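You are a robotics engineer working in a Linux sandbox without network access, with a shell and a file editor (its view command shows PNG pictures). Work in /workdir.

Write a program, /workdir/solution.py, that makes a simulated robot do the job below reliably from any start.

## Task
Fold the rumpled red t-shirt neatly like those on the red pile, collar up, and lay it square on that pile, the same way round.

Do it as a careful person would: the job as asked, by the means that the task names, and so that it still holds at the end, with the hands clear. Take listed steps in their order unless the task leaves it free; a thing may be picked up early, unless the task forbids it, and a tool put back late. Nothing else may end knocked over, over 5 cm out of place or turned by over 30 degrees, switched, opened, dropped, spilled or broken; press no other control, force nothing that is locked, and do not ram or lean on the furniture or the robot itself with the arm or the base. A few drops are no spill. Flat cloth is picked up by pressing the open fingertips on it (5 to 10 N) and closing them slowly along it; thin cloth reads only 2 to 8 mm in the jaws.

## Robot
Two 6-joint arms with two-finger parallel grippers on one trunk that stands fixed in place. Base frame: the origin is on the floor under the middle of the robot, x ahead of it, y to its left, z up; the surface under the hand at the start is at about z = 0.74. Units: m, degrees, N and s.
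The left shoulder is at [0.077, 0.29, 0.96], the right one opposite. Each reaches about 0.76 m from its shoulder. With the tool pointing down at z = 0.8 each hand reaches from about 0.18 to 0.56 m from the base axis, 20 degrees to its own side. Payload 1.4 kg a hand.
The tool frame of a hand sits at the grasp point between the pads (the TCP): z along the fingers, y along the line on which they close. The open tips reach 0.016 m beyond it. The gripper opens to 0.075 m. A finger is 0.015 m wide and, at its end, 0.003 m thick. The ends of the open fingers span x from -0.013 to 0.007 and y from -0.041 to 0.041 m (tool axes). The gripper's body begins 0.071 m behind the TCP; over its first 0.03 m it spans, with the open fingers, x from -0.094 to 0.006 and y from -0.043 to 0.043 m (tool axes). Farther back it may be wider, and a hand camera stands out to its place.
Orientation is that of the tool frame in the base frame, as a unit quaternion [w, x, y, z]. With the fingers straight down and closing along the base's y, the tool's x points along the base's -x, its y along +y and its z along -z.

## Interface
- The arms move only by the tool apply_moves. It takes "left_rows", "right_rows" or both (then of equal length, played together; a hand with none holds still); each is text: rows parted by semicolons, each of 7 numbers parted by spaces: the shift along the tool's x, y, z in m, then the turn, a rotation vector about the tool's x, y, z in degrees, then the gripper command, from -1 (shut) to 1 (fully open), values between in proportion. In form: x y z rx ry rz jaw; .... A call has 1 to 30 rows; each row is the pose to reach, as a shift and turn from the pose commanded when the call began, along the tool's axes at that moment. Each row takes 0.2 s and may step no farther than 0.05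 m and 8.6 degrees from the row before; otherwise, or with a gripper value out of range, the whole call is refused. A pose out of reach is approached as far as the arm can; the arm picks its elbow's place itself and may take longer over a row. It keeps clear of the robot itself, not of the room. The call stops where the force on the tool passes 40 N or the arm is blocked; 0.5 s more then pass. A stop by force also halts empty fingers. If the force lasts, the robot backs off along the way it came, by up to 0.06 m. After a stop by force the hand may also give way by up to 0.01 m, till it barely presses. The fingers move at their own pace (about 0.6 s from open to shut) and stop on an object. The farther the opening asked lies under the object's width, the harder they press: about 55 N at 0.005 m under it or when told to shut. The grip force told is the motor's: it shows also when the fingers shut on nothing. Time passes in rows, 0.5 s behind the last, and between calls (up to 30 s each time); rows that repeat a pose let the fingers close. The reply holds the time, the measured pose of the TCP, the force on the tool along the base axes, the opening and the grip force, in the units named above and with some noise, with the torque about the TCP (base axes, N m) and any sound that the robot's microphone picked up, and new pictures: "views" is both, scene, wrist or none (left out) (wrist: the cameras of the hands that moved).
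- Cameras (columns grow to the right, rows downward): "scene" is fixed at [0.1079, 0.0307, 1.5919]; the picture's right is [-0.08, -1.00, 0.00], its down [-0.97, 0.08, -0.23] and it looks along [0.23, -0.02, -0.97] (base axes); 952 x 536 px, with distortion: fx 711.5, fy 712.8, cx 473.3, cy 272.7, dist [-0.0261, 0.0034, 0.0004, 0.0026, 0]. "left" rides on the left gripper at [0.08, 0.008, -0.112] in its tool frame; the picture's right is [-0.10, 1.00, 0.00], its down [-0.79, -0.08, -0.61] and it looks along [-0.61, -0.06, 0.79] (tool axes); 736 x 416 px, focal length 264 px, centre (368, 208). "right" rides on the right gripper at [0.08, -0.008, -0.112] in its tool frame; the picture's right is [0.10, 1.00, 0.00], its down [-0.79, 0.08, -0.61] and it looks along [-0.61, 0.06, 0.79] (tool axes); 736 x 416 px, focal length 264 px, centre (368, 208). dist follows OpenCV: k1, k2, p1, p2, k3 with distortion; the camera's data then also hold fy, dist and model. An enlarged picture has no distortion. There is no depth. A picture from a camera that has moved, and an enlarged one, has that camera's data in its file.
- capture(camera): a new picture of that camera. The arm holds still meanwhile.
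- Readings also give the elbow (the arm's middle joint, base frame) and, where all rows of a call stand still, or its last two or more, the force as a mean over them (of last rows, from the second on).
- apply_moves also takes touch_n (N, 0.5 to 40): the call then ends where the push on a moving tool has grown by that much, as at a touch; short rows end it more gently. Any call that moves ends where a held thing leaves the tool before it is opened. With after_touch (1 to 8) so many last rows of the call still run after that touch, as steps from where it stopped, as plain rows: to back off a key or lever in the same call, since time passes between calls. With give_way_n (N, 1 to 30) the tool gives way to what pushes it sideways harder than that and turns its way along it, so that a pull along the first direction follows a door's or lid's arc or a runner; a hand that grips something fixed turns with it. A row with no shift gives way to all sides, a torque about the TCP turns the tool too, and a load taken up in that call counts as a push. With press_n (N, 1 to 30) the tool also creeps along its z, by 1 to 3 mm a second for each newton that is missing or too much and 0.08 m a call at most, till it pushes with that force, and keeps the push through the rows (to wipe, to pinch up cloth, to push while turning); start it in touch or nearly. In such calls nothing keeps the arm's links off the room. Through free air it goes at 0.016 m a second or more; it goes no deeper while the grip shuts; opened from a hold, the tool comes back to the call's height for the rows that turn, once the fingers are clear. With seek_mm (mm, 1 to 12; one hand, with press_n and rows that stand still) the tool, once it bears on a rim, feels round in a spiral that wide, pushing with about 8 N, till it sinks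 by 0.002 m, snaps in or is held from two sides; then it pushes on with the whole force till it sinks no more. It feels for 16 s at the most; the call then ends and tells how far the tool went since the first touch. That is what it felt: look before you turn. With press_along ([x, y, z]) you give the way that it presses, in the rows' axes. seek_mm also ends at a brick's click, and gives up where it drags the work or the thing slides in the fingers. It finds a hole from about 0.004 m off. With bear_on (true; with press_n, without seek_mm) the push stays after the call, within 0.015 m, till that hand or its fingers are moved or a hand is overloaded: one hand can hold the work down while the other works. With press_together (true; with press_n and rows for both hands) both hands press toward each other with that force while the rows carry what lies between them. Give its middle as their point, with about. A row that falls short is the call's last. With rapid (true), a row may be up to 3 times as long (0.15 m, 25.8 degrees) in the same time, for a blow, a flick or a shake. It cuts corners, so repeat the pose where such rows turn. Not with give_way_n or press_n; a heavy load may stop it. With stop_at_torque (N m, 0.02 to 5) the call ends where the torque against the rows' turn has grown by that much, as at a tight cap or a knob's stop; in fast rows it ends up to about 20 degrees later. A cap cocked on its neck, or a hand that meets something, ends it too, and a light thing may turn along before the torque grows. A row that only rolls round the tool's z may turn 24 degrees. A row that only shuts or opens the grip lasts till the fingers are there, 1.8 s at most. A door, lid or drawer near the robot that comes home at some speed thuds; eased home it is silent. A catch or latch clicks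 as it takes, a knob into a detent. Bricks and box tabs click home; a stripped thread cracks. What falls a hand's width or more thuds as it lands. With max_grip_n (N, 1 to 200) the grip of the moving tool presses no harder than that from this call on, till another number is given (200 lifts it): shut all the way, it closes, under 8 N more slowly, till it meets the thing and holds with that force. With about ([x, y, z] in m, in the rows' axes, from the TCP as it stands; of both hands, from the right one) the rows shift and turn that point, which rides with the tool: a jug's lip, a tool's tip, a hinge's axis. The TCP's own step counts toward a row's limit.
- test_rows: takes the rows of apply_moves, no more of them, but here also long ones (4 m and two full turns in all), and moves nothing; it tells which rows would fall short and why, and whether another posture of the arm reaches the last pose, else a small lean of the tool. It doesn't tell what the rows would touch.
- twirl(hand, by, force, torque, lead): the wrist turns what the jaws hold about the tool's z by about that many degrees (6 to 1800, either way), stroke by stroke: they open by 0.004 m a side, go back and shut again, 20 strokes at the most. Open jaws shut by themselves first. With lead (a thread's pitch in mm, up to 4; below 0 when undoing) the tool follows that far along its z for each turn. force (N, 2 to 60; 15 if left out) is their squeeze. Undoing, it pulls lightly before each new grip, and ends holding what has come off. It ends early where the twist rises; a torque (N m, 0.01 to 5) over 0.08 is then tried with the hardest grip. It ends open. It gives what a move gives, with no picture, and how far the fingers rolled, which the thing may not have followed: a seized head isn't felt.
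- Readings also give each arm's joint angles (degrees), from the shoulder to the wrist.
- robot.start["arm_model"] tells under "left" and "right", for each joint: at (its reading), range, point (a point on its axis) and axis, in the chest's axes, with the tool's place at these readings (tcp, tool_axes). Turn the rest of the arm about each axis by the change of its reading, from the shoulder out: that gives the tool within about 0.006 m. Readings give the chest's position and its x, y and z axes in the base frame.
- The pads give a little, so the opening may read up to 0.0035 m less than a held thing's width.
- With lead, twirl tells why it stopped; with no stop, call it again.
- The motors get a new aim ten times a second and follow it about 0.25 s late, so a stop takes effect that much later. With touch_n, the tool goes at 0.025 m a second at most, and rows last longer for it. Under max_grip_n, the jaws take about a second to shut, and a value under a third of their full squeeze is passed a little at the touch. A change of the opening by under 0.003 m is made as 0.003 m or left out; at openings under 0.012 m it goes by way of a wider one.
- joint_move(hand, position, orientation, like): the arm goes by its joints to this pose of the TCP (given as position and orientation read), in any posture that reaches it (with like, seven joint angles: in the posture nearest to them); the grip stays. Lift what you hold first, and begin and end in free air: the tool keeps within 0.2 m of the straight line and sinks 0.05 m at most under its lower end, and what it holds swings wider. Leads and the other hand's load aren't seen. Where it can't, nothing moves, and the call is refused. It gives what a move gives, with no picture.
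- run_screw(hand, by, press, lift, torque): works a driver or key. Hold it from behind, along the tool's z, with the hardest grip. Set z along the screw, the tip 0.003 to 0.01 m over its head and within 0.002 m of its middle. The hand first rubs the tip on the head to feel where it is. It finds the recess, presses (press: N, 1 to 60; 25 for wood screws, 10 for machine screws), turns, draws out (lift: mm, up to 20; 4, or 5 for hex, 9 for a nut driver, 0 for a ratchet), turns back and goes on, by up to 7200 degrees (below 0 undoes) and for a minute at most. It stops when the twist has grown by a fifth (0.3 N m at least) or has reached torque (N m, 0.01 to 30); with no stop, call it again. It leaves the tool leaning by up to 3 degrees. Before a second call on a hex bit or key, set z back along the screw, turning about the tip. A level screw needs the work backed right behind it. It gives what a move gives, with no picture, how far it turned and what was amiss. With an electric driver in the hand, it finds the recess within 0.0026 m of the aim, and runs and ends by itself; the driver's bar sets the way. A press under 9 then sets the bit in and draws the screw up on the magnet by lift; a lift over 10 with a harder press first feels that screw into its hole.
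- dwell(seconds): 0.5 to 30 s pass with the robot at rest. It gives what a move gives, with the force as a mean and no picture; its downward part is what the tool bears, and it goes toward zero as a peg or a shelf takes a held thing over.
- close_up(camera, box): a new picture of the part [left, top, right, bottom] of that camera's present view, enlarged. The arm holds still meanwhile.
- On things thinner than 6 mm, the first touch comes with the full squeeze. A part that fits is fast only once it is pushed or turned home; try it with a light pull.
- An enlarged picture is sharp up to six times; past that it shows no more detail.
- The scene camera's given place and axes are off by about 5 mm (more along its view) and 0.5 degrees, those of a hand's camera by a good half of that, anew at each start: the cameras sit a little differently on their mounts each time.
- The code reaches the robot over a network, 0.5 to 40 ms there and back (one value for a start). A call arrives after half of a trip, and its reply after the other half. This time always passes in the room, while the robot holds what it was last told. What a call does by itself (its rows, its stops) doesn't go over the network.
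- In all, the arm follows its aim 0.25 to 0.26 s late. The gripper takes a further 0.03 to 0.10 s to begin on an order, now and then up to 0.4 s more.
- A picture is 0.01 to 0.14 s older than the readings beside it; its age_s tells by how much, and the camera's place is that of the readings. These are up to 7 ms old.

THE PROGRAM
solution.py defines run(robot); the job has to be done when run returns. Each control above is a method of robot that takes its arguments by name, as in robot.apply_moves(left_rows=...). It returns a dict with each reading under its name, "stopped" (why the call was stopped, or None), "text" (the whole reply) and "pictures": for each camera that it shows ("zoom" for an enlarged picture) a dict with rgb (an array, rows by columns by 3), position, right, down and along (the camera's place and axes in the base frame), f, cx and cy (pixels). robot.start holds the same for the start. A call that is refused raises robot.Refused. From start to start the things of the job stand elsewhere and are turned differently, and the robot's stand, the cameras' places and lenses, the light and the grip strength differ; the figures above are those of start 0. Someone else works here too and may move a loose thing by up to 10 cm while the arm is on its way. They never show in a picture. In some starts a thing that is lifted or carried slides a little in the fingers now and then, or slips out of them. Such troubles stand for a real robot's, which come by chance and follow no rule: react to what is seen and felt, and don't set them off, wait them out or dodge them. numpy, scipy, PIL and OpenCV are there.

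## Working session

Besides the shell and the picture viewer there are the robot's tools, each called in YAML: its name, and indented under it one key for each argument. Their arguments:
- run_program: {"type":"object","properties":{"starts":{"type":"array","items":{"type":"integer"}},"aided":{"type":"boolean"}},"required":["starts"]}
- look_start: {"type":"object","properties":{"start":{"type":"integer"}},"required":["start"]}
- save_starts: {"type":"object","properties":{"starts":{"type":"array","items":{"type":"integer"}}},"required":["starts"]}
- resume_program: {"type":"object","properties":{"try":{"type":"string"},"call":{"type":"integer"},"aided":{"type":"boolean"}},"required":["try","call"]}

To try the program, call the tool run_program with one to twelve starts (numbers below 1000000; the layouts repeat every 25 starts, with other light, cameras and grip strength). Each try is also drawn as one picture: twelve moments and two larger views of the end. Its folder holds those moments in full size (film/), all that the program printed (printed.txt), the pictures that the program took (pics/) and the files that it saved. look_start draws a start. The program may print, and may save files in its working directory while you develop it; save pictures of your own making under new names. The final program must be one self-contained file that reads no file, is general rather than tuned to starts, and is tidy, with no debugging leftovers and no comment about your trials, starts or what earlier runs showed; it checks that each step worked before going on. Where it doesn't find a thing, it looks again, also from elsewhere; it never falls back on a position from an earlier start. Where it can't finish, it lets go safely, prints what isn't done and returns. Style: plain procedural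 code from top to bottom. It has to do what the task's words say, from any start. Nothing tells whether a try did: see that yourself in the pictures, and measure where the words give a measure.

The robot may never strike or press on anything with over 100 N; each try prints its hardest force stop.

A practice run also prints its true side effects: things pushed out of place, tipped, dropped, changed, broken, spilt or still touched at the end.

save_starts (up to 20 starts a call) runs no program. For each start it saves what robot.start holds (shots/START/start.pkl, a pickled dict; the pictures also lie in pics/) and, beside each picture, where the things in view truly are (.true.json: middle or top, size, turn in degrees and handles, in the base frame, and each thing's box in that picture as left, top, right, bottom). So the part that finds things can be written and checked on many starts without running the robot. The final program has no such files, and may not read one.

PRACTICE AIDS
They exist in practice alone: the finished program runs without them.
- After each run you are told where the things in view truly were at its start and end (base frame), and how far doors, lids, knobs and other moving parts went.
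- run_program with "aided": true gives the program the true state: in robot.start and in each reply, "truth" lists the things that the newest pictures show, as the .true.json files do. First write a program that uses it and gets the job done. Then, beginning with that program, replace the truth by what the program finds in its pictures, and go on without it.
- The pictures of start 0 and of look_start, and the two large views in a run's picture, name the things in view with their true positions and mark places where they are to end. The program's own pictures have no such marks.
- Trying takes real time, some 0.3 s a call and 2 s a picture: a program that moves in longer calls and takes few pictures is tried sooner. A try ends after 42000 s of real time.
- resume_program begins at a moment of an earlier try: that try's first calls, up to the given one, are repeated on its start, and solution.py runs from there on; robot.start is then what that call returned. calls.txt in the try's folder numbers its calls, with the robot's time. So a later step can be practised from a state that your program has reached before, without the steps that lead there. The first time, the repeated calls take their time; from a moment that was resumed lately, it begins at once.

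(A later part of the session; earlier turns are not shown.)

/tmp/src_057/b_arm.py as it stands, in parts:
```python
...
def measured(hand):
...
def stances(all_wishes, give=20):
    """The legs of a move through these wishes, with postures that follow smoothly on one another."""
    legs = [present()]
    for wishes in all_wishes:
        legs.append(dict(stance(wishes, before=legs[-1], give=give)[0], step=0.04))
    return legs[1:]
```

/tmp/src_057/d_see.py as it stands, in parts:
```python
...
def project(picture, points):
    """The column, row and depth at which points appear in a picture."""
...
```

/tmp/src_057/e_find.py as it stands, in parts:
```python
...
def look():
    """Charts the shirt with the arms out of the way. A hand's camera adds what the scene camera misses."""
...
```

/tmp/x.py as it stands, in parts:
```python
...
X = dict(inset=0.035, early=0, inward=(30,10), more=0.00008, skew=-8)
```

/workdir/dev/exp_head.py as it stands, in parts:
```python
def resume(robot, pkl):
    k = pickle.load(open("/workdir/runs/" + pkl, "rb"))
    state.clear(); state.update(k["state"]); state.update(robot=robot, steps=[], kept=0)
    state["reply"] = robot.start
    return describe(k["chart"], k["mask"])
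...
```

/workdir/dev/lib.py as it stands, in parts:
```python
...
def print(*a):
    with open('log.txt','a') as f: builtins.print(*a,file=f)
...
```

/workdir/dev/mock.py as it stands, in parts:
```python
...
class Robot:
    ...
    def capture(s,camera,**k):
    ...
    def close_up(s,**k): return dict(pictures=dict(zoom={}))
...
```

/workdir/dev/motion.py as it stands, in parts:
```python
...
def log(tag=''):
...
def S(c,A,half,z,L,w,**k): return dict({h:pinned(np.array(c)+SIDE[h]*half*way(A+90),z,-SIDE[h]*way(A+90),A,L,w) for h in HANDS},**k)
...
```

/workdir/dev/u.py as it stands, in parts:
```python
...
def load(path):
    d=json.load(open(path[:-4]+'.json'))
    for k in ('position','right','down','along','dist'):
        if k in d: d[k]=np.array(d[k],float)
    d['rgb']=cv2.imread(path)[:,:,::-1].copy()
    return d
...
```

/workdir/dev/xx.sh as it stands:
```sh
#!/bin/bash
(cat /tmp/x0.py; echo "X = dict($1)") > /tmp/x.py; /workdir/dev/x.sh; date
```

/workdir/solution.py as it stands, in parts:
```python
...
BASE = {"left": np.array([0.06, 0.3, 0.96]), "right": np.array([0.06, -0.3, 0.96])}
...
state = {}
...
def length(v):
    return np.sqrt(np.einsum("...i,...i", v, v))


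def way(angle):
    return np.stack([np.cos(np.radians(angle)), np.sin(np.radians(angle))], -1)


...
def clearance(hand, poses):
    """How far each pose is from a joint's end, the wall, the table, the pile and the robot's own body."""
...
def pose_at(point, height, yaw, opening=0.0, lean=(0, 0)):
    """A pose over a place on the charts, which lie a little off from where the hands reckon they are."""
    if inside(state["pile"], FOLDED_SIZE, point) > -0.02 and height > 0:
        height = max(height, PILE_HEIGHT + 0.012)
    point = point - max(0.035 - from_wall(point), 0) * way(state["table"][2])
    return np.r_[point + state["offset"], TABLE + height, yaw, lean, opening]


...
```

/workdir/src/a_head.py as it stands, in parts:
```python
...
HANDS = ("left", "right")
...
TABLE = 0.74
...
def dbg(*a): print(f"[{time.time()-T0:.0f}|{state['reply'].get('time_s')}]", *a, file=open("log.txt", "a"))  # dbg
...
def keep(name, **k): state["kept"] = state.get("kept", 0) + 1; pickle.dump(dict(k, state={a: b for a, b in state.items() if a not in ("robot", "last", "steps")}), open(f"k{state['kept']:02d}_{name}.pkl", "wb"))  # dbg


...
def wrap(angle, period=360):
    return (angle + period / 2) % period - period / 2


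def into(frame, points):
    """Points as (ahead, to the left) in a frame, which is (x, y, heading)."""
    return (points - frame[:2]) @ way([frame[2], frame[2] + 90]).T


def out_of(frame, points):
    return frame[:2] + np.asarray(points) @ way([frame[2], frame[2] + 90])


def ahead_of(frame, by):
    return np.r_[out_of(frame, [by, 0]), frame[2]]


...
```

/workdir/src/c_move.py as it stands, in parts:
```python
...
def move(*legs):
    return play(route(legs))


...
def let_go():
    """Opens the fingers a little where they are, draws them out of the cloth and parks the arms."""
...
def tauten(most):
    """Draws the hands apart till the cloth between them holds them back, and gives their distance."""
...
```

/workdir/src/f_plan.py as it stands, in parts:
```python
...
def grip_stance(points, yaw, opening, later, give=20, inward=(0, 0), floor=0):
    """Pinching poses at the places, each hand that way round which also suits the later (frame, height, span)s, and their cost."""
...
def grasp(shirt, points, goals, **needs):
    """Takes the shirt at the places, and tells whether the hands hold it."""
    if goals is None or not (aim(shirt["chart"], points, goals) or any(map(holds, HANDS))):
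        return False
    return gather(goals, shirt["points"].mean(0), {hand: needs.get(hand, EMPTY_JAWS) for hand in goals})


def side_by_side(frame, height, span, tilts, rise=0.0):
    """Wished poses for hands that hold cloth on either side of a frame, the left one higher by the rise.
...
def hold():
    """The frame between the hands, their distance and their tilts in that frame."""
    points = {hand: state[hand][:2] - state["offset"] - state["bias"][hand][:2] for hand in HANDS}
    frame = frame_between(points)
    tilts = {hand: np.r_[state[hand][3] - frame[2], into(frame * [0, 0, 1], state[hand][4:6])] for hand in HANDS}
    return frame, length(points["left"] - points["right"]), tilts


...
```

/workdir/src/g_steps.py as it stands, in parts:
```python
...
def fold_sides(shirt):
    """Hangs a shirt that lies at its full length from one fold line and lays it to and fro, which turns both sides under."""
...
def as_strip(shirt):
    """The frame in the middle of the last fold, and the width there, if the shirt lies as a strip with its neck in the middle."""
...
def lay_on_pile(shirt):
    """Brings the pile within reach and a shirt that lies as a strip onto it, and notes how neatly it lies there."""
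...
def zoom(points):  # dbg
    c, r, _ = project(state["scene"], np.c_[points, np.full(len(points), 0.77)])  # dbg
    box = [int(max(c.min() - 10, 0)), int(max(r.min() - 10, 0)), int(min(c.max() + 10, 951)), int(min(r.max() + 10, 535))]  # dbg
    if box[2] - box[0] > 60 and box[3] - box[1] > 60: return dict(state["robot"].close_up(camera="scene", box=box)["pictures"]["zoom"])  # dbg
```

```bash
cd /workdir; ls runs/058_start5209 runs/058_start5019; grep -n "SIDES\|HEM\|plan\|stance" runs/058_start5019/log.txt | cut -c1-260 | head -60
```

```text
runs/058_start5019:
calls.txt
film
film.png
k01_look.pkl
k02_aim.pkl
k03_look.pkl
k04_aim.pkl
k05_look.pkl
k06_aim.pkl
k07_aim.pkl
k08_look.pkl
k09_aim.pkl
k10_aim.pkl
k11_look.pkl
k12_aim.pkl
k13_aim.pkl
k14_look.pkl
k15_aim.pkl
k16_aim.pkl
k17_laid.pkl
k18_final.pkl
k19_look.pkl
k20_aim.pkl
k21_aim.pkl
k22_look.pkl
k23_aim.pkl
k24_aim.pkl
k25_look.pkl
k26_aim.pkl
k27_aim.pkl
k28_look.pkl
k29_aim.pkl
k30_aim.pkl
k31_look.pkl
k32_aim.pkl
k33_aim.pkl
k34_laid.pkl
k35_final.pkl
k36_look.pkl
k37_aim.pkl
k38_aim.pkl
k39_look.pkl
k40_aim.pkl
k41_aim.pkl
k42_look.pkl
k43_aim.pkl
k44_aim.pkl
k45_look.pkl
k46_aim.pkl
k47_aim.pkl
k48_look.pkl
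k49_aim.pkl
k50_aim.pkl
k51_laid.pkl
k52_laid.pkl
k53_laid.pkl
k54_final.pkl
log.txt
pics
printed.txt
solution.py

runs/058_start5209:
calls.txt
film
film.png
k01_look.pkl
k02_aim.pkl
k03_look.pkl
k04_aim.pkl
k05_look.pkl
k06_aim.pkl
k07_aim.pkl
k08_look.pkl
k09_aim.pkl
k10_aim.pkl
k11_look.pkl
k12_aim.pkl
k13_aim.pkl
k14_look.pkl
k15_look.pkl
k16_aim.pkl
k17_aim.pkl
k18_look.pkl
k19_aim.pkl
k20_aim.pkl
k21_look.pkl
k22_aim.pkl
k23_aim.pkl
k24_look.pkl
k25_look.pkl
k26_look.pkl
k27_aim.pkl
k28_aim.pkl
k29_look.pkl
k30_aim.pkl
k31_aim.pkl
k32_look.pkl
k33_aim.pkl
k34_aim.pkl
k35_look.pkl
k36_aim.pkl
k37_aim.pkl
k38_look.pkl
k39_look.pkl
k40_aim.pkl
k41_aim.pkl
k42_look.pkl
k43_aim.pkl
k44_aim.pkl
k45_look.pkl
k46_aim.pkl
k47_aim.pkl
k48_look.pkl
k49_aim.pkl
k50_aim.pkl
k51_look.pkl
k52_aim.pkl
k53_aim.pkl
k54_laid.pkl
k55_final.pkl
log.txt
pics
printed.txt
solution.py
4:[5|3.4] stance {'right': array([72.,  9., 29.])} [(41, 41), (1, 1)]
12:[104|14.0] stance {'left': array([17.,  0.,  0.])} [(3, 3), (0, 0)]
21:[268|22.0] plan [ 0.443  0.103 23.844] -> [  0.315   0.32  -37.5  ] side 1 cost 4.9
32:[470|37.4] plan [ 0.481  0.279 20.562] -> [0.555 0.32  0.   ] side -1 cost 1.1
33:[470|37.4] stance {'left': array([12.,  0.,  0.]), 'right': array([12., 39.,  9.])} [(3, 1), (57, 55), (12, 9), (66, 63)]
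50:[753|63.6] HEM {'left': array([0.269, 0.445]), 'right': array([0.291, 0.161])} 0.008124351161932183
51:[753|63.6] plan [0.28  0.303 4.356] -> [ 0.24  0.3  -7.5 ] side 1 cost 6.5
52:[753|63.6] stance {'left': array([7., 0., 0.]), 'right': array([172.,  -0.,   0.])} [(22, 5), (15, 1), (25, 7), (18, 3)]
70:[1034|90.8] plan [  0.415   0.205 -97.976] -> [  0.465   0.14  -75.   ] side -1 cost 24.6
71:[1034|90.8] SIDES [ 0.459  0.273 -9.901] {'left': array([0.604, 0.178]), 'right': array([0.226, 0.231])} 4.122017549959169 24.57483897002861
72:[1034|90.8] stance {'left': array([-10.,  25.,  -4.]), 'right': array([125., -23.,  33.])} [(15, 13), (11, 7), (199, 99), (194, 94)]
112:[1421|123.4] stance {'left': array([-75.,   8., -29.]), 'right': array([92., -1., 40.])} [(38, 15), (55, 28), (21, 15), (37, 28)]
113:[1421|123.4] stance {'left': array([-75.,   8., -29.]), 'right': array([92., -1., 40.])} [(45, 18), (60, 31), (24, 18), (38, 31)]
114:[1421|123.4] stance {'left': array([-75.,   9., -34.]), 'right': array([92., -1., 40.])} [(53, 21), (68, 34), (29, 21), (43, 34)]
115:[1422|123.4] stance {'left': array([-75.,  11., -39.]), 'right': array([92., -1., 40.])} [(57, 25), (84, 47), (32, 25), (55, 47)]
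138:[1768|156.5] plan [ 0.613 -0.051 46.018] -> [  0.345   0.26  -22.5  ] side 1 cost 0.9
139:[1768|156.5] stance {'left': array([ 91.,   1., -35.]), 'right': array([ 1., 40.,  1.])} [(228, 128), (21, 17), (225, 125), (30, 25)]
158:[2191|179.4] plan [  0.462   0.225 -22.561] -> [0.57 0.32 0.  ] side -1 cost 4.2
159:[2191|179.4] stance {'left': array([-14.,   0.,  -0.]), 'right': array([166.,  15.,  -4.])} [(5, 1), (5, 0), (12, 6), (12, 5)]
184:[2568|215.4] plan [ 0.436  0.204 66.468] -> [  0.33   0.36 -22.5 ] side 1 cost 6.4
185:[2568|215.4] stance {'left': array([-114.,   -0.,   -0.]), 'right': array([51., 25., 31.])} [(48, 43), (203, 103), (48, 43), (203, 103)]
207:[2835|249.1] HEM {'left': array([0.433, 0.462]), 'right': array([0.323, 0.201])} 1.219793965718972
208:[2835|249.1] plan [  0.378   0.331 -22.792] -> [ 0.24  0.3  -7.5 ] side 1 cost 6.5
209:[2835|249.1] stance {'left': array([-15.,   0.,  -0.]), 'right': array([120., -20.,  35.])} [(24, 8), (18, 6), (28, 11), (22, 9)]
228:[3093|277.0] plan [  0.404   0.212 -91.624] -> [  0.465   0.14  -75.   ] side -1 cost 24.5
229:[3093|277.0] SIDES [ 0.441  0.289 -2.678] {'left': array([0.594, 0.206]), 'right': array([0.215, 0.217])} 3.394499381412245 24.51880575970998
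230:[3094|277.0] stance {'left': array([-3., 15., -1.]), 'right': array([-48., -24.,  26.])} [(14, 12), (18, 14), (62, 57), (76, 69)]
248:[3324|302.3] stance {'left': array([-75.,   8., -29.]), 'right': array([91., -1., 40.])} [(27, 7), (47, 25), (13, 7), (33, 25)]
249:[3324|302.3] stance {'left': array([-75.,   8., -29.]), 'right': array([91., -1., 40.])} [(35, 10), (54, 27), (17, 10), (36, 27)]
250:[3324|302.3] stance {'left': array([-75.,   8., -29.]), 'right': array([91., -1., 40.])} [(41, 13), (59, 29), (20, 13), (37, 29)]
251:[3325|302.3] stance {'left': array([-75.,   9., -34.]), 'right': array([91., -1., 40.])} [(50, 17), (66, 31), (25, 17), (40, 31)]
274:[3592|335.0] plan [ 0.61  -0.047 46.081] -> [  0.345   0.26  -22.5  ] side 1 cost 0.9
275:[3592|335.0] stance {'left': array([ 91.,   1., -35.]), 'right': array([ 1., 40.,  1.])} [(224, 124), (21, 16), (224, 124), (30, 25)]
294:[3949|361.9] plan [  0.471   0.212 -20.76 ] -> [0.57 0.32 0.  ] side -1 cost 4.9
295:[3950|361.9] stance {'left': array([-12.,   0.,  -0.]), 'right': array([168.,  20.,  -4.])} [(5, 1), (5, 0), (12, 6), (12, 5)]
319:[4318|397.0] plan [  0.42    0.376 -14.046] -> [  0.315   0.36  -22.5  ] side 1 cost 5.4
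320:[4319|397.0] stance {'left': array([-14.,  15.,  -4.]), 'right': array([31., 34., 21.])} [(11, 7), (60, 56), (11, 7), (60, 56)]
341:[4610|430.7] HEM {'left': array([0.241, 0.221]), 'right': array([0.491, 0.061])} 0.03390586773332492
342:[4610|430.7] plan [ 0.366  0.141 57.29 ] -> [ 0.24  0.3  -7.5 ] side 1 cost 7.0
343:[4610|430.7] stance {'left': array([57., -3., -4.]), 'right': array([57., 14., 21.])} [(18, 1), (51, 35), (20, 2), (53, 36)]
361:[4789|456.7] plan [  0.426   0.208 -96.472] -> [  0.465   0.14  -75.   ] side -1 cost 24.5
362:[4789|456.7] SIDES [ 0.46  0.28 -7.23] {'left': array([0.618, 0.187]), 'right': array([0.235, 0.23 ])} 4.08092075930686 24.541608450197916
363:[4789|456.7] stance {'left': array([-7., 35., -4.]), 'right': array([128., -21.,  28.])} [(27, 25), (10, 7), (184, 84), (210, 110)]
382:[4947|482.7] stance {'left': array([-76.,   7., -29.]), 'right': array([91., -1., 40.])} [(26, 6), (52, 29), (12, 6), (37, 29)]
383:[4948|482.7] stance {'left': array([-76.,   7., -29.]), 'right': array([91., -1., 40.])} [(31, 6), (58, 31), (14, 6), (40, 31)]
384:[4948|482.7] stance {'left': array([-76.,   9., -34.]), 'right': array([91., -1., 40.])} [(38, 10), (63, 33), (17, 10), (41, 33)]
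385:[4948|482.7] stance {'left': array([-76.,  10., -39.]), 'right': array([91., -1., 40.])} [(46, 13), (71, 35), (22, 13), (44, 35)]
```

```bash
cd /workdir; cat dev/x.sh dev/exp_head.py; grep -n "" runs/058_start5019/calls.txt | sed -n 60,110p | cut -c1-140; sed -n 66,112p runs/058_start5019/log.txt | cut -c1-250
```

```text
#!/bin/bash
cd /workdir; (cat src/?_*.py; echo; cat dev/exp_head.py /tmp/x.py) > solution.py; python3 -c "import solution"

def resume(robot, pkl):
    k = pickle.load(open("/workdir/runs/" + pkl, "rb"))
    state.clear(); state.update(k["state"]); state.update(robot=robot, steps=[], kept=0)
    state["reply"] = robot.start
    return describe(k["chart"], k["mask"])
SNAPS = []
def snap(name):
    tip = (measured("left") + measured("right"))[:3] / 2
    c, r, _ = project(state["scene"], tip[None])
    box = [int(max(c[0] - 170, 0)), int(max(r[0] - 130, 0)), int(min(c[0] + 170, 951)), int(min(r[0] + 130, 535))]
    row = [state["robot"].capture(camera=h)["pictures"][h]["rgb"] for h in HANDS] + [state["robot"].close_up(camera="scene", box=box)["pictures"]["zoom"]["rgb"]]
    row = np.hstack([cv2.resize(i[..., ::-1], (w, 330), interpolation=cv2.INTER_AREA) for i, w in zip(row, (584, 584, 432))])
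    cv2.putText(row, name, (4, 20), 0, 0.7, (0, 255, 0), 2); SNAPS.append(row); cv2.imwrite("snaps.png", np.vstack(SNAPS))
60:60 96.4 s apply_moves
61:61 97.8 s apply_moves
62:62 98.5 s apply_moves
63:63 99.2 s apply_moves
64:64 99.9 s apply_moves
65:65 100.6 s apply_moves
66:66 101.8 s apply_moves
67:67 102.6 s apply_moves
68:68 103.8 s apply_moves
69:69 104.9 s apply_moves
70:70 106.0 s apply_moves
71:71 106.7 s apply_moves
72:72 107.8 s apply_moves
73:73 108.9 s apply_moves
74:74 110.0 s apply_moves
75:75 110.8 s apply_moves
76:76 113.5 s apply_moves
77:77 118.7 s apply_moves
78:78 123.4 s apply_moves
79:79 123.4 s capture
80:80 124.5 s close_up
81:81 127.9 s apply_moves
82:82 127.9 s capture
83:83 131.2 s apply_moves
84:84 131.2 s capture
85:85 134.1 s apply_moves
86:86 134.1 s capture
87:87 134.1 s capture
88:88 135.9 s apply_moves
89:89 137.0 s apply_moves
90:90 137.7 s apply_moves
91:91 138.4 s apply_moves
92:92 139.1 s apply_moves
93:93 140.9 s apply_moves
94:94 141.6 s apply_moves
95:95 145.9 s apply_moves
96:96 148.8 s apply_moves
97:97 148.8 s capture
98:98 153.2 s apply_moves
99:99 153.2 s close_up
100:100 156.5 s apply_moves
101:101 156.6 s capture
102:102 160.2 s apply_moves
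103:103 161.3 s apply_moves
104:104 162.4 s apply_moves
105:105 163.1 s apply_moves
106:106 163.8 s apply_moves
107:107 164.5 s apply_moves
108:108 165.3 s apply_moves
109:109 166.0 s apply_moves
110:110 167.1 s apply_moves
[1034|90.8] strip? [  0.458   0.269 -12.145] [ 0.459  0.276 -9.954] widths [0.319 0.32  0.319 0.32  0.319 0.319 0.322 0.323 0.401 0.414 0.43 ] ends [-0.243  0.183] neck [0.153 0.018] [2766, 1591]
[1034|90.8] flat? [0.153 0.007] [0.319 0.321 0.318 0.321]
[1034|90.8] line? 1 [0.181 0.154 0.152 0.153 0.152] [ 0.152  0.083 -0.222  0.08 ]
[1034|90.8] line? -1 [0.2   0.168 0.167 0.167 0.168] [ 0.159 -0.069 -0.222 -0.081]
[1034|90.8] plan [  0.415   0.205 -97.976] -> [  0.465   0.14  -75.   ] side -1 cost 24.6
[1034|90.8] SIDES [ 0.459  0.273 -9.901] {'left': array([0.604, 0.178]), 'right': array([0.226, 0.231])} 4.122017549959169 24.57483897002861
[1034|90.8] stance {'left': array([-10.,  25.,  -4.]), 'right': array([125., -23.,  33.])} [(15, 13), (11, 7), (199, 99), (194, 94)]
[1034|90.8] !! arms -0.004
[1037|95.4]     |l [0.601 0.195 0.802] [ -9.  30. -10.] e=[-0.  2.  2.] F=[-1.9, 0.6, 3.1] w=0.0368 |r [0.225 0.261 0.801] [129. -20.  40.] e=[-1.  1.  1.] F=[0.2, -1.6, 2.4] w=0.037 
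[1038|95.4] register left offset [-0.001  0.015  0.002] [-1.1  0.9  0.6] fit 1.0
[1039|95.4] register right offset [-0.009  0.021  0.005] [-0.4 -2.6  0.3] fit 0.95
[1039|95.4] !! arms -0.015
[1039|96.4]     |l [0.599 0.195 0.791] [-10.  25.  -3.] e=[-0.  1.  1.] F=[-11.7, 2.6, 1.3] w=0.0368 |r [0.223 0.262 0.79 ] [126. -24.  32.] e=[-0.  0.  0.] F=[-5.6, -10.3, 1.2] w=0.037 
[1039|96.4] !! arms -0.003
[1052|97.8]     |l [0.599 0.194 0.751] [-10.  25.  -3.] e=[-0.  1.  2.] F=[0.0, 0.3, 0.6] w=0.0368 |r [0.224 0.263 0.758] [126. -24.  32.] e=[-0.  2.  4.] F=[0.2, -0.2, 3.7] w=0.0368 
[1052|97.8] !! arms 0.001
[1064|98.5]     |l [0.599 0.194 0.748] [-10.  25.  -3.] e=[0. 0. 2.] F=[0.0, -0.3, 1.4] w=0.0368 
[1064|98.5] !! arms 0.0
[1074|99.2]     |l [0.599 0.193 0.746] [-10.  25.  -3.] e=[ 0. -0.  2.] F=[0.4, 0.4, 2.4] w=0.0368 
[1074|99.2] !! arms 0.001
[1084|99.9]     |l [0.6   0.194 0.745] [-10.  25.  -3.] e=[1. 0. 3.] F=[-1.1, 0.5, 4.2] w=0.0368 |r [0.224 0.264 0.758] [126. -24.  32.] e=[0. 2. 6.] F=[-0.2, -2.7, 5.1] w=0.0368 
[1084|99.9] !! arms 0.001
[1094|100.6]     |l [0.6   0.193 0.745] [-10.  25.  -3.] e=[1. 0. 5.] F=[0.4, 0.4, 5.3] w=0.0368 
[1094|100.6] !! arms 0.002
[1112|101.8]     |l [0.602 0.194 0.745] [-10.  26.  -4.] e=[5. 0. 4.] F=[5.8, -2.7, 3.1] w=0.003 |r [0.226 0.265 0.758] [126. -24.  33.] e=[1. 6. 5.] F=[2.0, 6.4, 3.0] w=0.0018 
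[1112|101.8] !! arms -0.002
[1125|102.6]     |l [0.598 0.194 0.764] [-10.  25.  -3.] e=[-1.  0. -1.] F=[0.6, 0.0, -2.5] w=0.003 |r [0.224 0.262 0.765] [125. -24.  32.] e=[0. 1. 0.] F=[-4.9, -11.9, 2.9] w=0.0018 
[1125|102.6] !! arms -0.003
[1144|103.8]     |r [0.223 0.261 0.764] [125. -25.  32.] e=[-0. -0. -2.] F=[-0.6, 0.0, -1.9] w=0.0476 
[1144|103.8] !! arms -0.003
[1156|104.9]     |r [0.223 0.263 0.758] [125. -25.  32.] e=[-0.  1.  4.] F=[-3.2, -5.5, 4.3] w=0.0476 
[1166|106.0]     |r [0.227 0.263 0.758] [126. -24.  33.] e=[2. 4. 3.] F=[4.8, 11.7, 0.8] w=0.0025 
[1166|106.0] !! arms -0.002
[1173|106.7]     |r [0.224 0.261 0.765] [125. -24.  32.] e=[ 0. -0.  0.] F=[6.9, 11.6, -3.1] w=0.0025 
[1173|106.7] !! arms -0.003
[1187|107.8]     |r [0.223 0.26  0.765] [125. -25.  32.] e=[-1. -1. -1.] F=[2.0, 3.2, -2.6] w=0.0575 
[1187|107.8] !! arms -0.003
[1200|108.9]     |r [0.224 0.263 0.759] [125. -24.  32.] e=[0. 2. 5.] F=[1.0, -0.2, 3.6] w=0.0575 
[1214|110.0]     |r [0.225 0.262 0.758] [126. -24.  33.] e=[0. 3. 3.] F=[-3.0, -5.0, 0.4] w=0.0025 
[1214|110.0] !! arms -0.002
[1226|110.8]     |r [0.224 0.261 0.764] [125. -24.  32.] e=[ 0. -0. -1.] F=[-0.7, -0.7, -1.5] w=0.0025 
[1226|110.8] !! arms -0.008
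[1300|113.5]     |l [0.653 0.174 1.069] [19. 58.  9.] e=[-4. -1. -7.] F=[-9.6, 3.0, -5.5] w=0.003 |r [0.284 0.085 1.089] [159. -19.  40.] e=[ 5.  2. -0.] F=[-2.5, -2.5, -5.5] w=0.0025 
[1395|118.7]     |l [0.642 0.203 0.759] [14. 30.  9.] e=[-2. -0. -0.] F=[-13.3, 4.0, 1.4] w=0.003 |r [0.277 0.114 0.772] [151. -30.  20.] e=[1. 1. 0.] F=[5.2, 5.8, -1.1] w=0.0023 
[1418|123.4]     |l [0.2   0.561 0.961] [14.  0.  0.] e=[0. 1. 1.] F=[0.9, 2.0, 0.4] w=0.034 |r [ 0.14  -0.579  0.961] [-4. -0. -0.] e=[-0.  1.  1.] F=[0.5, -2.6, 0.3] w=0.0345 
[1421|123.4] strip? [ 0.483  0.217 15.497] [ 0.485  0.211 12.486] widths [0.191 0.184 0.172 0.166 0.167 0.166 0.165 0.164 0.164 0.163 0.162] ends [-0.25   0.176] neck [ 0.149 -0.009] []
[1421|123.4] stance {'left': array([-75.,   8., -29.]), 'right': array([92., -1., 40.])} [(38, 15), (55, 28), (21, 15), (37, 28)]
```

```bash
cd /workdir; cat > /tmp/fs.py <<'E'
import sys,pickle,numpy as np; sys.path.insert(0,'/workdir'); import solution as S
from solution import *
k=pickle.load(open('runs/058_start5019/k11_look.pkl','rb')); state.update(k['state']); print(state['offset'],state['table'],state['pile'])
for p in ((0.226,0.231),(0.235,0.215),(0.24,0.2)):
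  print(p, length(np.array(p)+state['offset']-BASE['right'][:2]))
  for skew in (0,-10,-15,-20,-30,-45):
    for flip in (0,180):
      yaw=-8+skew; out=[]
      for across in (0,4,8,12):
        best=None
        for al in np.arange(0,45,2.5):
            lean=-al*way(yaw)+across*way(yaw+90)
            c=clearance('right',pose_at(np.array(p),0,yaw+flip,0.038,lean))[0]
            if c>0.005: best=al; break
        out.append(best)
      print('  ',skew,flip,out)
E
python3 /tmp/fs.py
```

```text
[-0.003  0.015] [ 0.5    0.272 44.899] [ 0.661  0.02  46.969]
(0.226, 0.231) 0.5700127678480769
   0 0 [None, None, None, None]
   0 180 [None, None, None, None]
   -10 0 [None, None, None, np.float64(10.0)]
   -10 180 [None, None, None, np.float64(30.0)]
   -15 0 [None, None, None, np.float64(10.0)]
   -15 180 [None, None, None, np.float64(32.5)]
   -20 0 [None, None, np.float64(7.5), np.float64(10.0)]
   -20 180 [None, None, np.float64(30.0), np.float64(32.5)]
   -30 0 [None, np.float64(12.5), np.float64(7.5), np.float64(10.0)]
   -30 180 [None, np.float64(30.0), np.float64(32.5), np.float64(37.5)]
   -45 0 [None, None, None, None]
   -45 180 [np.float64(27.5), np.float64(32.5), np.float64(40.0), None]
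(0.235, 0.215) 0.5574079850539735
   0 0 [None, None, None, None]
   0 180 [None, None, None, np.float64(25.0)]
   -10 0 [None, None, None, np.float64(10.0)]
   -10 180 [None, None, np.float64(25.0), np.float64(25.0)]
   -15 0 [None, None, np.float64(7.5), np.float64(10.0)]
   -15 180 [None, None, np.float64(25.0), np.float64(27.5)]
   -20 0 [None, None, np.float64(7.5), np.float64(10.0)]
   -20 180 [None, None, np.float64(25.0), np.float64(27.5)]
   -30 0 [np.float64(20.0), np.float64(5.0), np.float64(7.5), np.float64(10.0)]
   -30 180 [np.float64(35.0), np.float64(25.0), np.float64(27.5), np.float64(30.0)]
   -45 0 [None, None, None, None]
   -45 180 [np.float64(22.5), np.float64(25.0), np.float64(30.0), np.float64(37.5)]
(0.24, 0.2) 0.5447615782707417
   0 0 [None, None, None, np.float64(7.5)]
   0 180 [None, None, np.float64(20.0), np.float64(20.0)]
   -10 0 [None, None, np.float64(7.5), np.float64(10.0)]
   -10 180 [None, None, np.float64(22.5), np.float64(22.5)]
   -15 0 [None, None, np.float64(7.5), np.float64(10.0)]
   -15 180 [None, np.float64(20.0), np.float64(22.5), np.float64(25.0)]
   -20 0 [None, np.float64(5.0), np.float64(7.5), np.float64(10.0)]
   -20 180 [None, np.float64(20.0), np.float64(22.5), np.float64(25.0)]
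   -30 0 [np.float64(7.5), np.float64(5.0), np.float64(7.5), np.float64(7.5)]
   -30 180 [np.float64(25.0), np.float64(22.5), np.float64(25.0), np.float64(27.5)]
   -45 0 [np.float64(20.0), np.float64(30.0), None, None]
   -45 180 [np.float64(17.5), np.float64(22.5), np.float64(27.5), np.float64(32.5)]
```

```bash
cd /workdir; sed -n 50,60p runs/058_start5019/calls.txt; cat dev/lv.py | head -30; cat dev/f
```

```text
50 74.0 s apply_moves
51 74.8 s apply_moves
52 79.3 s apply_moves
53 80.0 s apply_moves
54 86.0 s apply_moves
55 90.8 s apply_moves
56 90.8 s capture
57 95.4 s apply_moves
58 95.4 s capture
59 95.5 s capture
60 96.4 s apply_moves
#!/usr/bin/env python3
"""lv.py glob: per run: strip, held lays on the pile (scene), final scene zoom, final wrist"""
import sys,glob,pickle; sys.path.insert(0,'/workdir'); sys.path.insert(0,'/workdir/dev')
import numpy as np, cv2, solution as S, u
def top(p,fr,z,n=300,res=.001):
    g=np.stack(np.meshgrid((n/2-np.arange(n))*res,(n/2-np.arange(n))*res,indexing='ij'),-1)
    c,r,_=S.project(p,np.dstack([S.out_of(fr,g),np.full((n,n),S.TABLE+z)]))
    im=cv2.remap(p['rgb'],c.astype(np.float32),r.astype(np.float32),cv2.INTER_CUBIC)[...,::-1].copy()
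    return cv2.convertScaleAbs(im,alpha=170/max(np.median(im[80:150,110:190,2]),60))
def box(im,t): cv2.rectangle(im,(150-91,150-111),(150+91,150+111),(0,255,0),1); cv2.putText(im,t,(2,14),0,0.5,(255,0,0),1); return im
if __name__=='__main__':
  T=[]; n=int(sys.argv[2])
  for d in sorted(glob.glob(f'/workdir/runs/{sys.argv[1]}')):
    row=[]; name=d.split('start')[1]
    for f in sorted(glob.glob(d+'/k*_laid.pkl')*(len(sys.argv)<4)+glob.glob(d+'/k*_final.pkl')):
        k=pickle.load(open(f,'rb')); S.state.clear(); S.state.update(k['state']); pile=S.state['pile']
        if 'scene' in k: row.append(box(top(k['scene'],pile,0.052),name+' held'))
        else:
            if k.get('zoom'): row.append(box(top(k['zoom'],pile,0.052),name+' end'))
            if 'after' in k: fr=S.find_pile(k['before']); row.append(box(top(k['after'],pile if fr is None else fr,0.052),name+' wrist'))
    T+=row+([row[0]*0]*(-len(row)%n) if row and len(sys.argv)<4 else [])
  u.tile(T,n,'/workdir/pics/a.png')
#!/bin/bash
sed -E 's/array//g; s/ +/ /g; s/([^0-9])0\./\1./g; s/\[ /[/g; s/ \]/]/g; s/([0-9])\.([] ,])/\1\2/g; s/, / /g' | cut -c1-${1:-250}
```

```bash
cd /workdir; cp /tmp/x0.py /tmp/x0_carry.py; cat > /tmp/x0.py <<'E'
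def where(name, frame):
    for cam in ("scene", "left", "right"):
        t = [t for t in state["robot"].capture(camera=cam).get("truth", []) if t["name"] == "red t-shirt"]
        if t: break
    else: return
    t = t[0]
    P = np.array(t["own_corners"] + [t[k] for k in t if k not in ("own_corners", "box", "size") and isinstance(t[k], list) and len(t[k]) == 3])
    dbg("WHERE", name, *[(np.r_[into(frame, p[:2]), p[2] - TABLE] * 1000).round().astype(int) for p in P])
def snap(name):
    c, r, _ = project(state["scene"], measured("right")[None, :3])
    box = [int(max(c[0] - 110, 0)), int(max(r[0] - 110, 0)), int(min(c[0] + 110, 951)), int(min(r[0] + 60, 535))]
    row = [state["robot"].capture(camera=h)["pictures"][h]["rgb"] for h in HANDS] + [state["robot"].close_up(camera="scene", box=box)["pictures"]["zoom"]["rgb"]]
    row = np.hstack([cv2.resize(i[..., ::-1], (w, 330), interpolation=cv2.INTER_AREA) for i, w in zip(row, (584, 584, 432))])
    cv2.putText(row, name, (4, 20), 0, 0.7, (0, 255, 0), 2); SNAPS.append(row); cv2.imwrite("snaps.png", np.vstack(SNAPS))
def relay(shirt, points, yaw, opening, lay, side, end, **needs):
    dbg("ONTO X", X)
    later = [(ahead_of(end, side * toward), height, lay["span"]) for toward, height, _ in (lay["path"][0], lay["path"][-1])]
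    goals = grip_stance(points, yaw, opening, later)[0]
    if "skew" in X:
        y = yaw + X["skew"]
        goals["right"][3:7] = y + 180 * X.get("flip", 0), *(-X["along"] * way(y) + X["across"] * way(y + 90)), X.get("open", opening)
    points = {hand: points[hand] + X.get("fudge", 0.0005) * (goals[hand][4:6] @ way(yaw + 90)) * way(yaw + 90) for hand in HANDS}
    where("flat", shirt["frame"])
    if not grasp(shirt, points, goals, **(needs if X.get("again", 1) else {})):
        return True
    snap("pinched")
    start, span, tilts = hold()
    if not X.get("keep"):
        tilts = {hand: tilt * [1, 0, 0] for hand, tilt in tilts.items()}
    tilts["right"][0] += X.get("unskew", 0)
    state["bias"]["right"][2] += X.get("dz", 0)
    dbg("bias", state["bias"], tilts)
    toward, height, rise = lay["path"][0]
    top = ahead_of(end, side * toward)
    span += 0.01
    halfway = start + np.r_[(top - start)[:2], wrap(top[2] - start[2])] / 2
    move(*stances([side_by_side(halfway, 0.58 * height, span, tilts), side_by_side(top, height, span, tilts, rise)]))
    span = tauten(lay["span"] + 0.01)
    snap("hung"); where("hung", end + [0, 0, 90])
    legs = stances(side_by_side(ahead_of(end, side * toward), height, span, tilts, rise) for toward, height, rise in lay["path"])
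    legs[:0] = legs[:1] * 3
    move(*legs)
    snap("laid")
    let_go()
    shirt = look()
    strip = as_strip(shirt)
    fr = strip[0] if strip else shirt["frame"]
    where("strip", fr)
    keep("strip", zoom=zoom(shirt["points"]), fold=fr)
    if X.get("carry"): lay_on_pile(shirt)
    return True
def run(robot):
    shirt = resume(robot, X.get("src", "058_start5019/k11_look.pkl"))
    state["steps"] = [smooth_by_hem]
    fold_sides(shirt)
E
cat > dev/xs.py <<'E'
import sys,glob,pickle; sys.path.insert(0,'/workdir'); sys.path.insert(0,'/workdir/dev')
import numpy as np, cv2, solution as S, os
d=sorted(glob.glob('/workdir/runs/*'))[-1]
os.system(f"grep -A80 'ONTO X' {d}/log.txt | grep -v 'register\\|!! arms' | /workdir/dev/f 220")
k=pickle.load(open(glob.glob(d+'/k*strip.pkl')[-1],'rb')); S.state.update(k['state'])
H,W,res=990,520,.0005
g=np.stack(np.meshgrid((H/2-np.arange(H))*res,(W/2-np.arange(W))*res,indexing='ij'),-1)
c,r,_=S.project(k['zoom'],np.dstack([S.out_of(k['fold'],g),np.full((H,W),S.TABLE+.006)]))
z=cv2.remap(k['zoom']['rgb'],c.astype(np.float32),r.astype(np.float32),cv2.INTER_CUBIC)[...,::-1]
im=cv2.imread(d+'/snaps.png')[:H]
cv2.imwrite('/workdir/pics/a.png',cv2.resize(np.hstack([im,z]),None,fx=.7,fy=.7,interpolation=cv2.INTER_AREA))
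E
dev/xx.sh "skew=-20, along=7.5, across=8, again=0"
```

```text
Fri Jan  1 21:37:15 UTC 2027
```

resume_program:
  try: "058_start5019"
  call: 56
  aided: true

```text
start 5019: the program ran to its end; ended at 118 s after 29 calls; force stops 0; side effects: none; picture: runs/059_start5019/film.png
truly, at the start (base frame, m): red t-shirt middle [0.498, 0.231, 0.762], its own corners (two of the hem, then the upper outer ends) [[0.47, 0.182, 0.743], [0.497, 0.238, 0.742], [0.561, 0.2, 0.741], [0.394, 0.298, 0.742]], the middle of its top edge [0.514, 0.286, 0.742], 22% lying open; folded red t-shirt middle [0.658, 0.026, 0.771], turned -44.0 degrees
truly, at the end (base frame, m): red t-shirt middle [0.473, 0.218, 0.751], its own corners (two of the hem, then the upper outer ends) [[0.297, 0.137, 0.742], [0.266, 0.155, 0.742], [0.549, 0.279, 0.745], [0.561, 0.205, 0.741]], the middle of its top edge [0.652, 0.256, 0.742], 45% lying open
```

```bash
cd /workdir; python3 dev/xs.py
```

```text
[664|90.8] ONTO X {'skew': -20 'along': 7.5 'across': 8 'again': 0}
[664|90.8] stance {'left': ([-10 25 -4]) 'right': ([125 -23 33])} [(15 13) (11 7) (199 99) (194 94)]
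[665|90.8] WHERE flat [-248 153 2] [-245 -152 3] [98 -227 14] [79 157 2] [-23 0 5] [169 15 2]
[668|95.3] |l [.601 .195 .803] [-8 30 -10] e=[1 1 3] F=[-2.8 .2 1.9] w=.0368 |r [.223 .252 .801] [-28 . 20] e=[-1 1 1] F=[-.2 .7 2.5] w=.037 
[669|96.4] |l [.599 .194 .791] [-10 25 -3] e=[. 1 1] F=[.7 .6 -.7] w=.0368 |r [.22 .253 .791] [-30 -1 15] e=[-. 1 1] F=[-.3 -.7 1.1] w=.037 
[674|97.7] |l [.598 .194 .751] [-10 25 -3] e=[-1 . 1] F=[.1 .0 .6] w=.0368 |r [.218 .254 .755] [-30 -1 15] e=[-2 2 8] F=[-2.0 -7.9 7.8] w=.037 
[679|98.4] |l [.598 .193 .748] [-10 25 -3] e=[-1 . 1] F=[-.4 .3 .9] w=.0368 
[689|99.2] |l [.599 .194 .746] [-10 25 -3] e=[. 1 2] F=[6.6 -2.2 .9] w=.0368 
[697|99.9] |l [.6 .194 .745] [-10 25 -3] e=[1 1 4] F=[-.1 -.5 3.9] w=.0368 
[706|100.6] |l [.601 .193 .744] [-10 25 -4] e=[2 . 5] F=[3.9 -.8 6.6] w=.0368 
[720|101.7] |l [.602 .193 .745] [-10 26 -4] e=[5 -1 4] F=[-7.4 1.6 5.4] w=.003 |r [.217 .255 .753] [-30 -1 15] e=[-2 2 6] F=[.9 -.7 5.8] w=.0021 
[728|102.5] |l [.599 .194 .763] [-10 25 -4] e=[-. . -2] F=[8.9 -2.1 -3.8] w=.003 |r [.219 .253 .765] [-30 -1 14] e=[-2 1 -.] F=[-.4 .4 -1.8] w=.0021 
[731|102.5] bias {'left': ([.003 -.002 .001]) 'right': ([-.003 .002 .014])} {'left': ([88.526 -.  .]) 'right': ([68.526 -.  -.])}
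[760|105.3] |l [.655 .175 1.072] [30 49 -30] e=[-4 -. -3] F=[-11.3 .0 -5.0] w=.003 |r [.282 .08 1.088] [-11 21 20] e=[3 1 -1] F=[-2.6 -3.9 -5.0] w=.0018 
[768|106.1] |l [.662 .175 1.072] [30 48 -31] e=[-6 -3 -3] F=[-14.4 -1.8 -5.5] w=.003 |r [.276 .078 1.09] [-11 22 20] e=[7 2 1] F=[4.3 4.2 3.2] w=.0018 
[773|106.1] WHERE hung [-156 -56 114] [-190 -29 280] [108 -60 196] [126 8 37] [27 -27 221] [216 -35 270]
[839|112.8] |l [.65 .205 .758] [16 29 -.] e=[-3 -. -.] F=[-2.1 -.3 1.0] w=.003 |r [.27 .111 .773] [-7 1 1] e=[2 3 1] F=[4.6 7.4 -1.6] w=.0018 
[857|117.5] |l [.2 .561 .96] [16 . .] e=[. 1 -.] F=[1.7 2.6 .1] w=.0338 |r [.138 -.581 .961] [-7 -. -.] e=[-2 -1 1] F=[.6 -1.3 .2] w=.0338 
[859|117.5] strip? [.495 .216 16.257] [.495 .215 15.349] widths [.153 .161 .172 .162 .161 .159 .157 .159 .158 .158 .156] ends [-.256 .17] neck [.147 -.009] []
[860|117.5] WHERE strip [-175 -22 2] [-200 4 2] [107 43 5] [98 -31 1] [17 6 11] [199 -8 2]
```

View /workdir/pics/a.png

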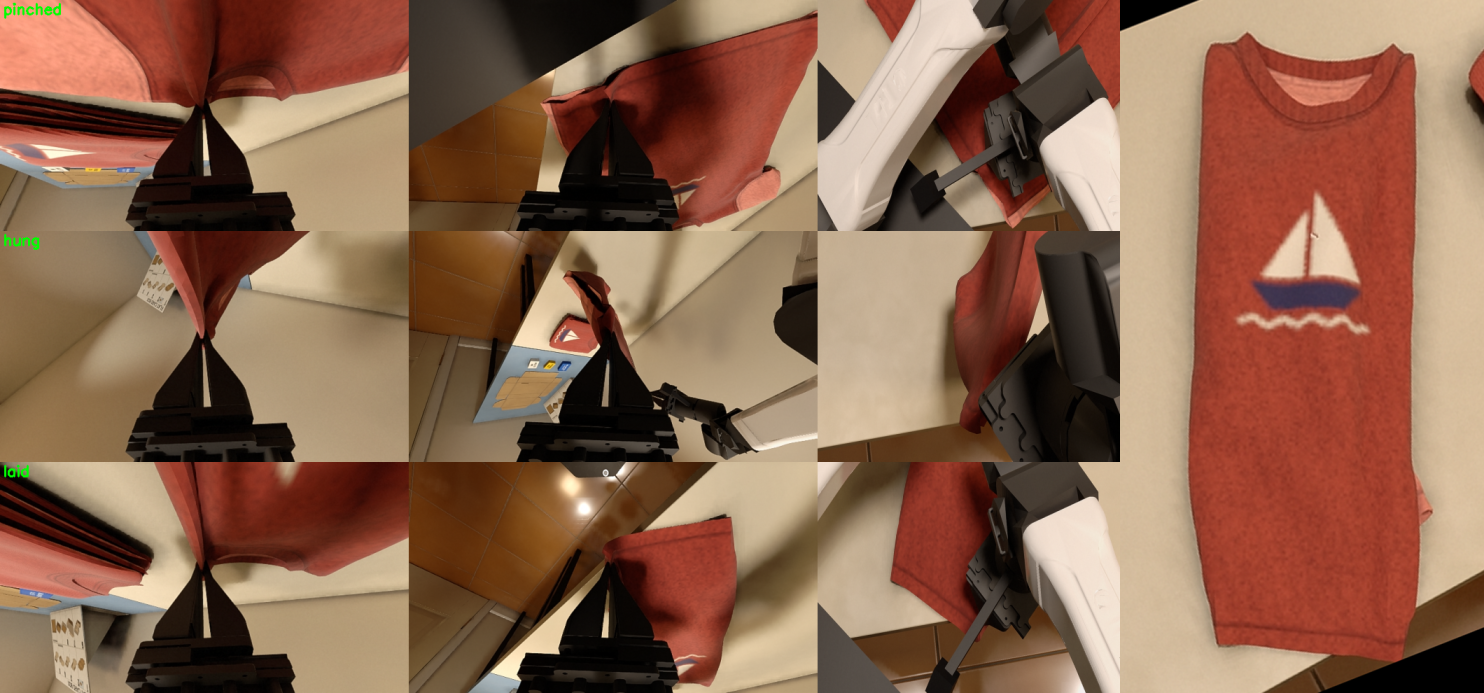

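```bash
cd /workdir; dev/xx.sh "skew=-30, along=15, across=3, again=1"
```

```text
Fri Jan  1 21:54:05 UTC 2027
```

resume_program:
  try: "058_start5019"
  call: 56
  aided: true

```text
start 5019: the program ran to its end; ended at 117 s after 28 calls; force stops 0; side effects: none; picture: runs/060_start5019/film.png
truly, at the start (base frame, m): red t-shirt middle [0.498, 0.231, 0.762], its own corners (two of the hem, then the upper outer ends) [[0.47, 0.182, 0.743], [0.497, 0.238, 0.742], [0.561, 0.2, 0.741], [0.394, 0.298, 0.742]], the middle of its top edge [0.514, 0.286, 0.742], 22% lying open; folded red t-shirt middle [0.658, 0.026, 0.771], turned -44.0 degrees
truly, at the end (base frame, m): red t-shirt middle [0.456, 0.21, 0.747], its own corners (two of the hem, then the upper outer ends) [[0.236, 0.175, 0.742], [0.256, 0.11, 0.729], [0.549, 0.289, 0.745], [0.575, 0.163, 0.741]], the middle of its top edge [0.648, 0.256, 0.742], 48% lying open
```

```bash
cd /workdir; python3 dev/xs.py
```

```text
[1|90.8] ONTO X {'skew': -30 'along': 15 'across': 3 'again': 1}
[1|90.8] stance {'left': ([-10 25 -4]) 'right': ([125 -23 33])} [(15 13) (11 7) (199 99) (194 94)]
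[2|90.8] WHERE flat [-248 153 2] [-245 -152 3] [98 -227 14] [79 157 2] [-23 0 5] [169 15 2]
[5|95.3] |l [.601 .195 .802] [-5 30 -20] e=[. 2 2] F=[-6.8 .1 1.5] w=.0368 |r [.223 .252 .801] [-38 -. 20] e=[-1 . 1] F=[.4 2.3 2.1] w=.037 
[7|96.5] |l [.599 .194 .791] [-10 25 -3] e=[-. . 1] F=[-10.6 3.1 .6] w=.0368 |r [.221 .253 .79] [-40 -7 15] e=[. . .] F=[-4.3 -7.5 .4] w=.037 
[15|97.9] |l [.599 .194 .751] [-10 25 -3] e=[-1 . 1] F=[-1.3 .1 .6] w=.0368 |r [.218 .255 .753] [-40 -8 15] e=[-2 2 6] F=[-2.4 -7.1 6.8] w=.037 
[22|98.6] |l [.599 .194 .747] [-10 25 -3] e=[-1 . .] F=[-6.2 1.3 .9] w=.0368 
[29|99.3] |l [.6 .194 .746] [-10 25 -3] e=[. . 2] F=[-5.7 1.5 2.9] w=.0368 
[35|100.0] |l [.6 .194 .745] [-10 25 -3] e=[1 . 4] F=[-3.2 .2 6.3] w=.0368 
[52|101.6] |l [.602 .193 .745] [-10 26 -3] e=[4 -1 3] F=[4.1 -.9 2.4] w=.003 |r [.217 .257 .753] [-40 -8 16] e=[-2 3 5] F=[-2.4 -5.9 4.6] w=.0028 
[61|102.3] |l [.599 .194 .764] [-10 25 -3] e=[-1 . -1] F=[10.0 -2.6 -3.0] w=.003 |r [.219 .253 .764] [-40 -8 15] e=[-1 1 -1] F=[-2.6 -4.4 -1.6] w=.0028 
[64|102.3] bias {'left': ([.004 -.002 .001]) 'right': ([-.004 .002 .013])} {'left': ([88.544 -.  .]) 'right': ([58.544 -.  -.])}
[92|105.2] |l [.654 .175 1.075] [30 49 -30] e=[-4 -. -2] F=[-12.8 .6 -6.4] w=.003 |r [.282 .082 1.087] [-20 20 20] e=[3 2 -1] F=[-.9 -1.1 -4.4] w=.0025 
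[101|106.1] |l [.661 .175 1.073] [30 48 -31] e=[-7 -4 -3] F=[-15.2 -1.4 -5.8] w=.003 |r [.277 .081 1.09] [-20 22 20] e=[8 3 2] F=[5.7 4.4 3.5] w=.0025 
[106|106.1] WHERE hung [-211 -3 118] [-213 -52 292] [114 -63 191] [114 -18 33] [11 -28 238] [210 -24 267]
[157|111.8] |l [.649 .204 .759] [15 29 -1] e=[-4 -1 -1] F=[-15.3 2.0 2.4] w=.0028 |r [.272 .113 .772] [-17 1 1] e=[2 4 2] F=[-4.3 -7.0 .0] w=.0025 
[170|116.5] |l [.201 .561 .96] [16 . -.] e=[1 1 -.] F=[.8 1.3 1.3] w=.0338 |r [.138 -.581 .961] [-17 -. -.] e=[-2 -1 1] F=[.0 -.3 -1.4] w=.0336 
[171|116.5] strip? [.485 .213 15.264] [.486 .21 15.859] widths [.183 .18 .178 .172 .169 .166 .164 .163 .16 .159 .157] ends [-.253 .175] neck [.15 -.007] []
[172|116.5] WHERE strip [-213 28 2] [-211 -40 -11] [119 55 5] [111 -73 1] [9 3 7] [206 -3 2]
```

View /workdir/pics/a.png

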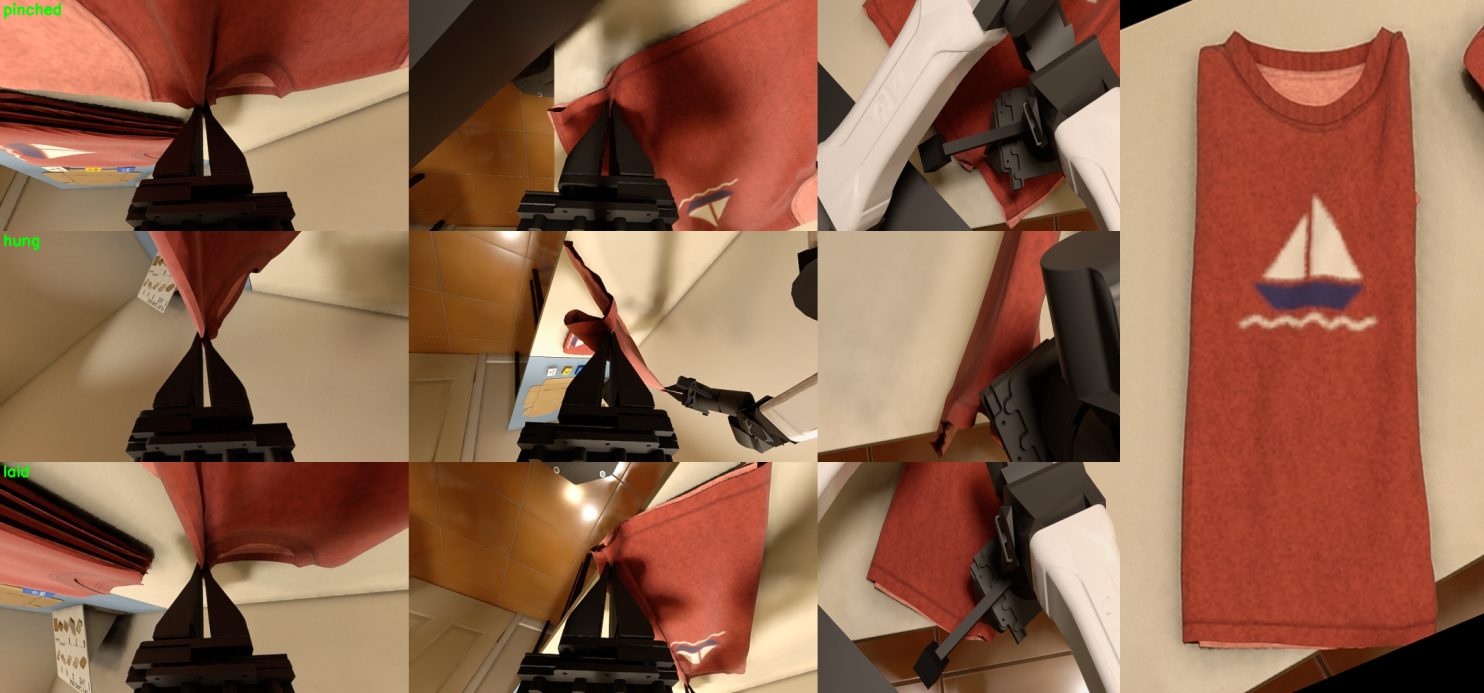

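```bash
cd /workdir; sed -i "s/grep -v 'register/grep -v '|l .* e=\\\\|register/" dev/xs.py; grep system dev/xs.py; dev/xx.sh "skew=-30, along=15, across=3, again=1, unskew=30"
```

```text
os.system(f"grep -A80 'ONTO X' {d}/log.txt | grep -v '|l .* e=\|register\\|!! arms' | /workdir/dev/f 220")
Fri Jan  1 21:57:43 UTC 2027
```

resume_program:
  try: "058_start5019"
  call: 56
  aided: true

```text
start 5019: the program ran to its end; ended at 117 s after 28 calls; force stops 0; side effects: none; picture: runs/061_start5019/film.png
truly, at the start (base frame, m): red t-shirt middle [0.498, 0.231, 0.762], its own corners (two of the hem, then the upper outer ends) [[0.47, 0.182, 0.743], [0.497, 0.238, 0.742], [0.561, 0.2, 0.741], [0.394, 0.298, 0.742]], the middle of its top edge [0.514, 0.286, 0.742], 22% lying open; folded red t-shirt middle [0.658, 0.026, 0.771], turned -44.0 degrees
truly, at the end (base frame, m): red t-shirt middle [0.454, 0.209, 0.748], its own corners (two of the hem, then the upper outer ends) [[0.24, 0.158, 0.742], [0.287, 0.105, 0.741], [0.543, 0.295, 0.744], [0.552, 0.178, 0.741]], the middle of its top edge [0.643, 0.258, 0.742], 46% lying open
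```

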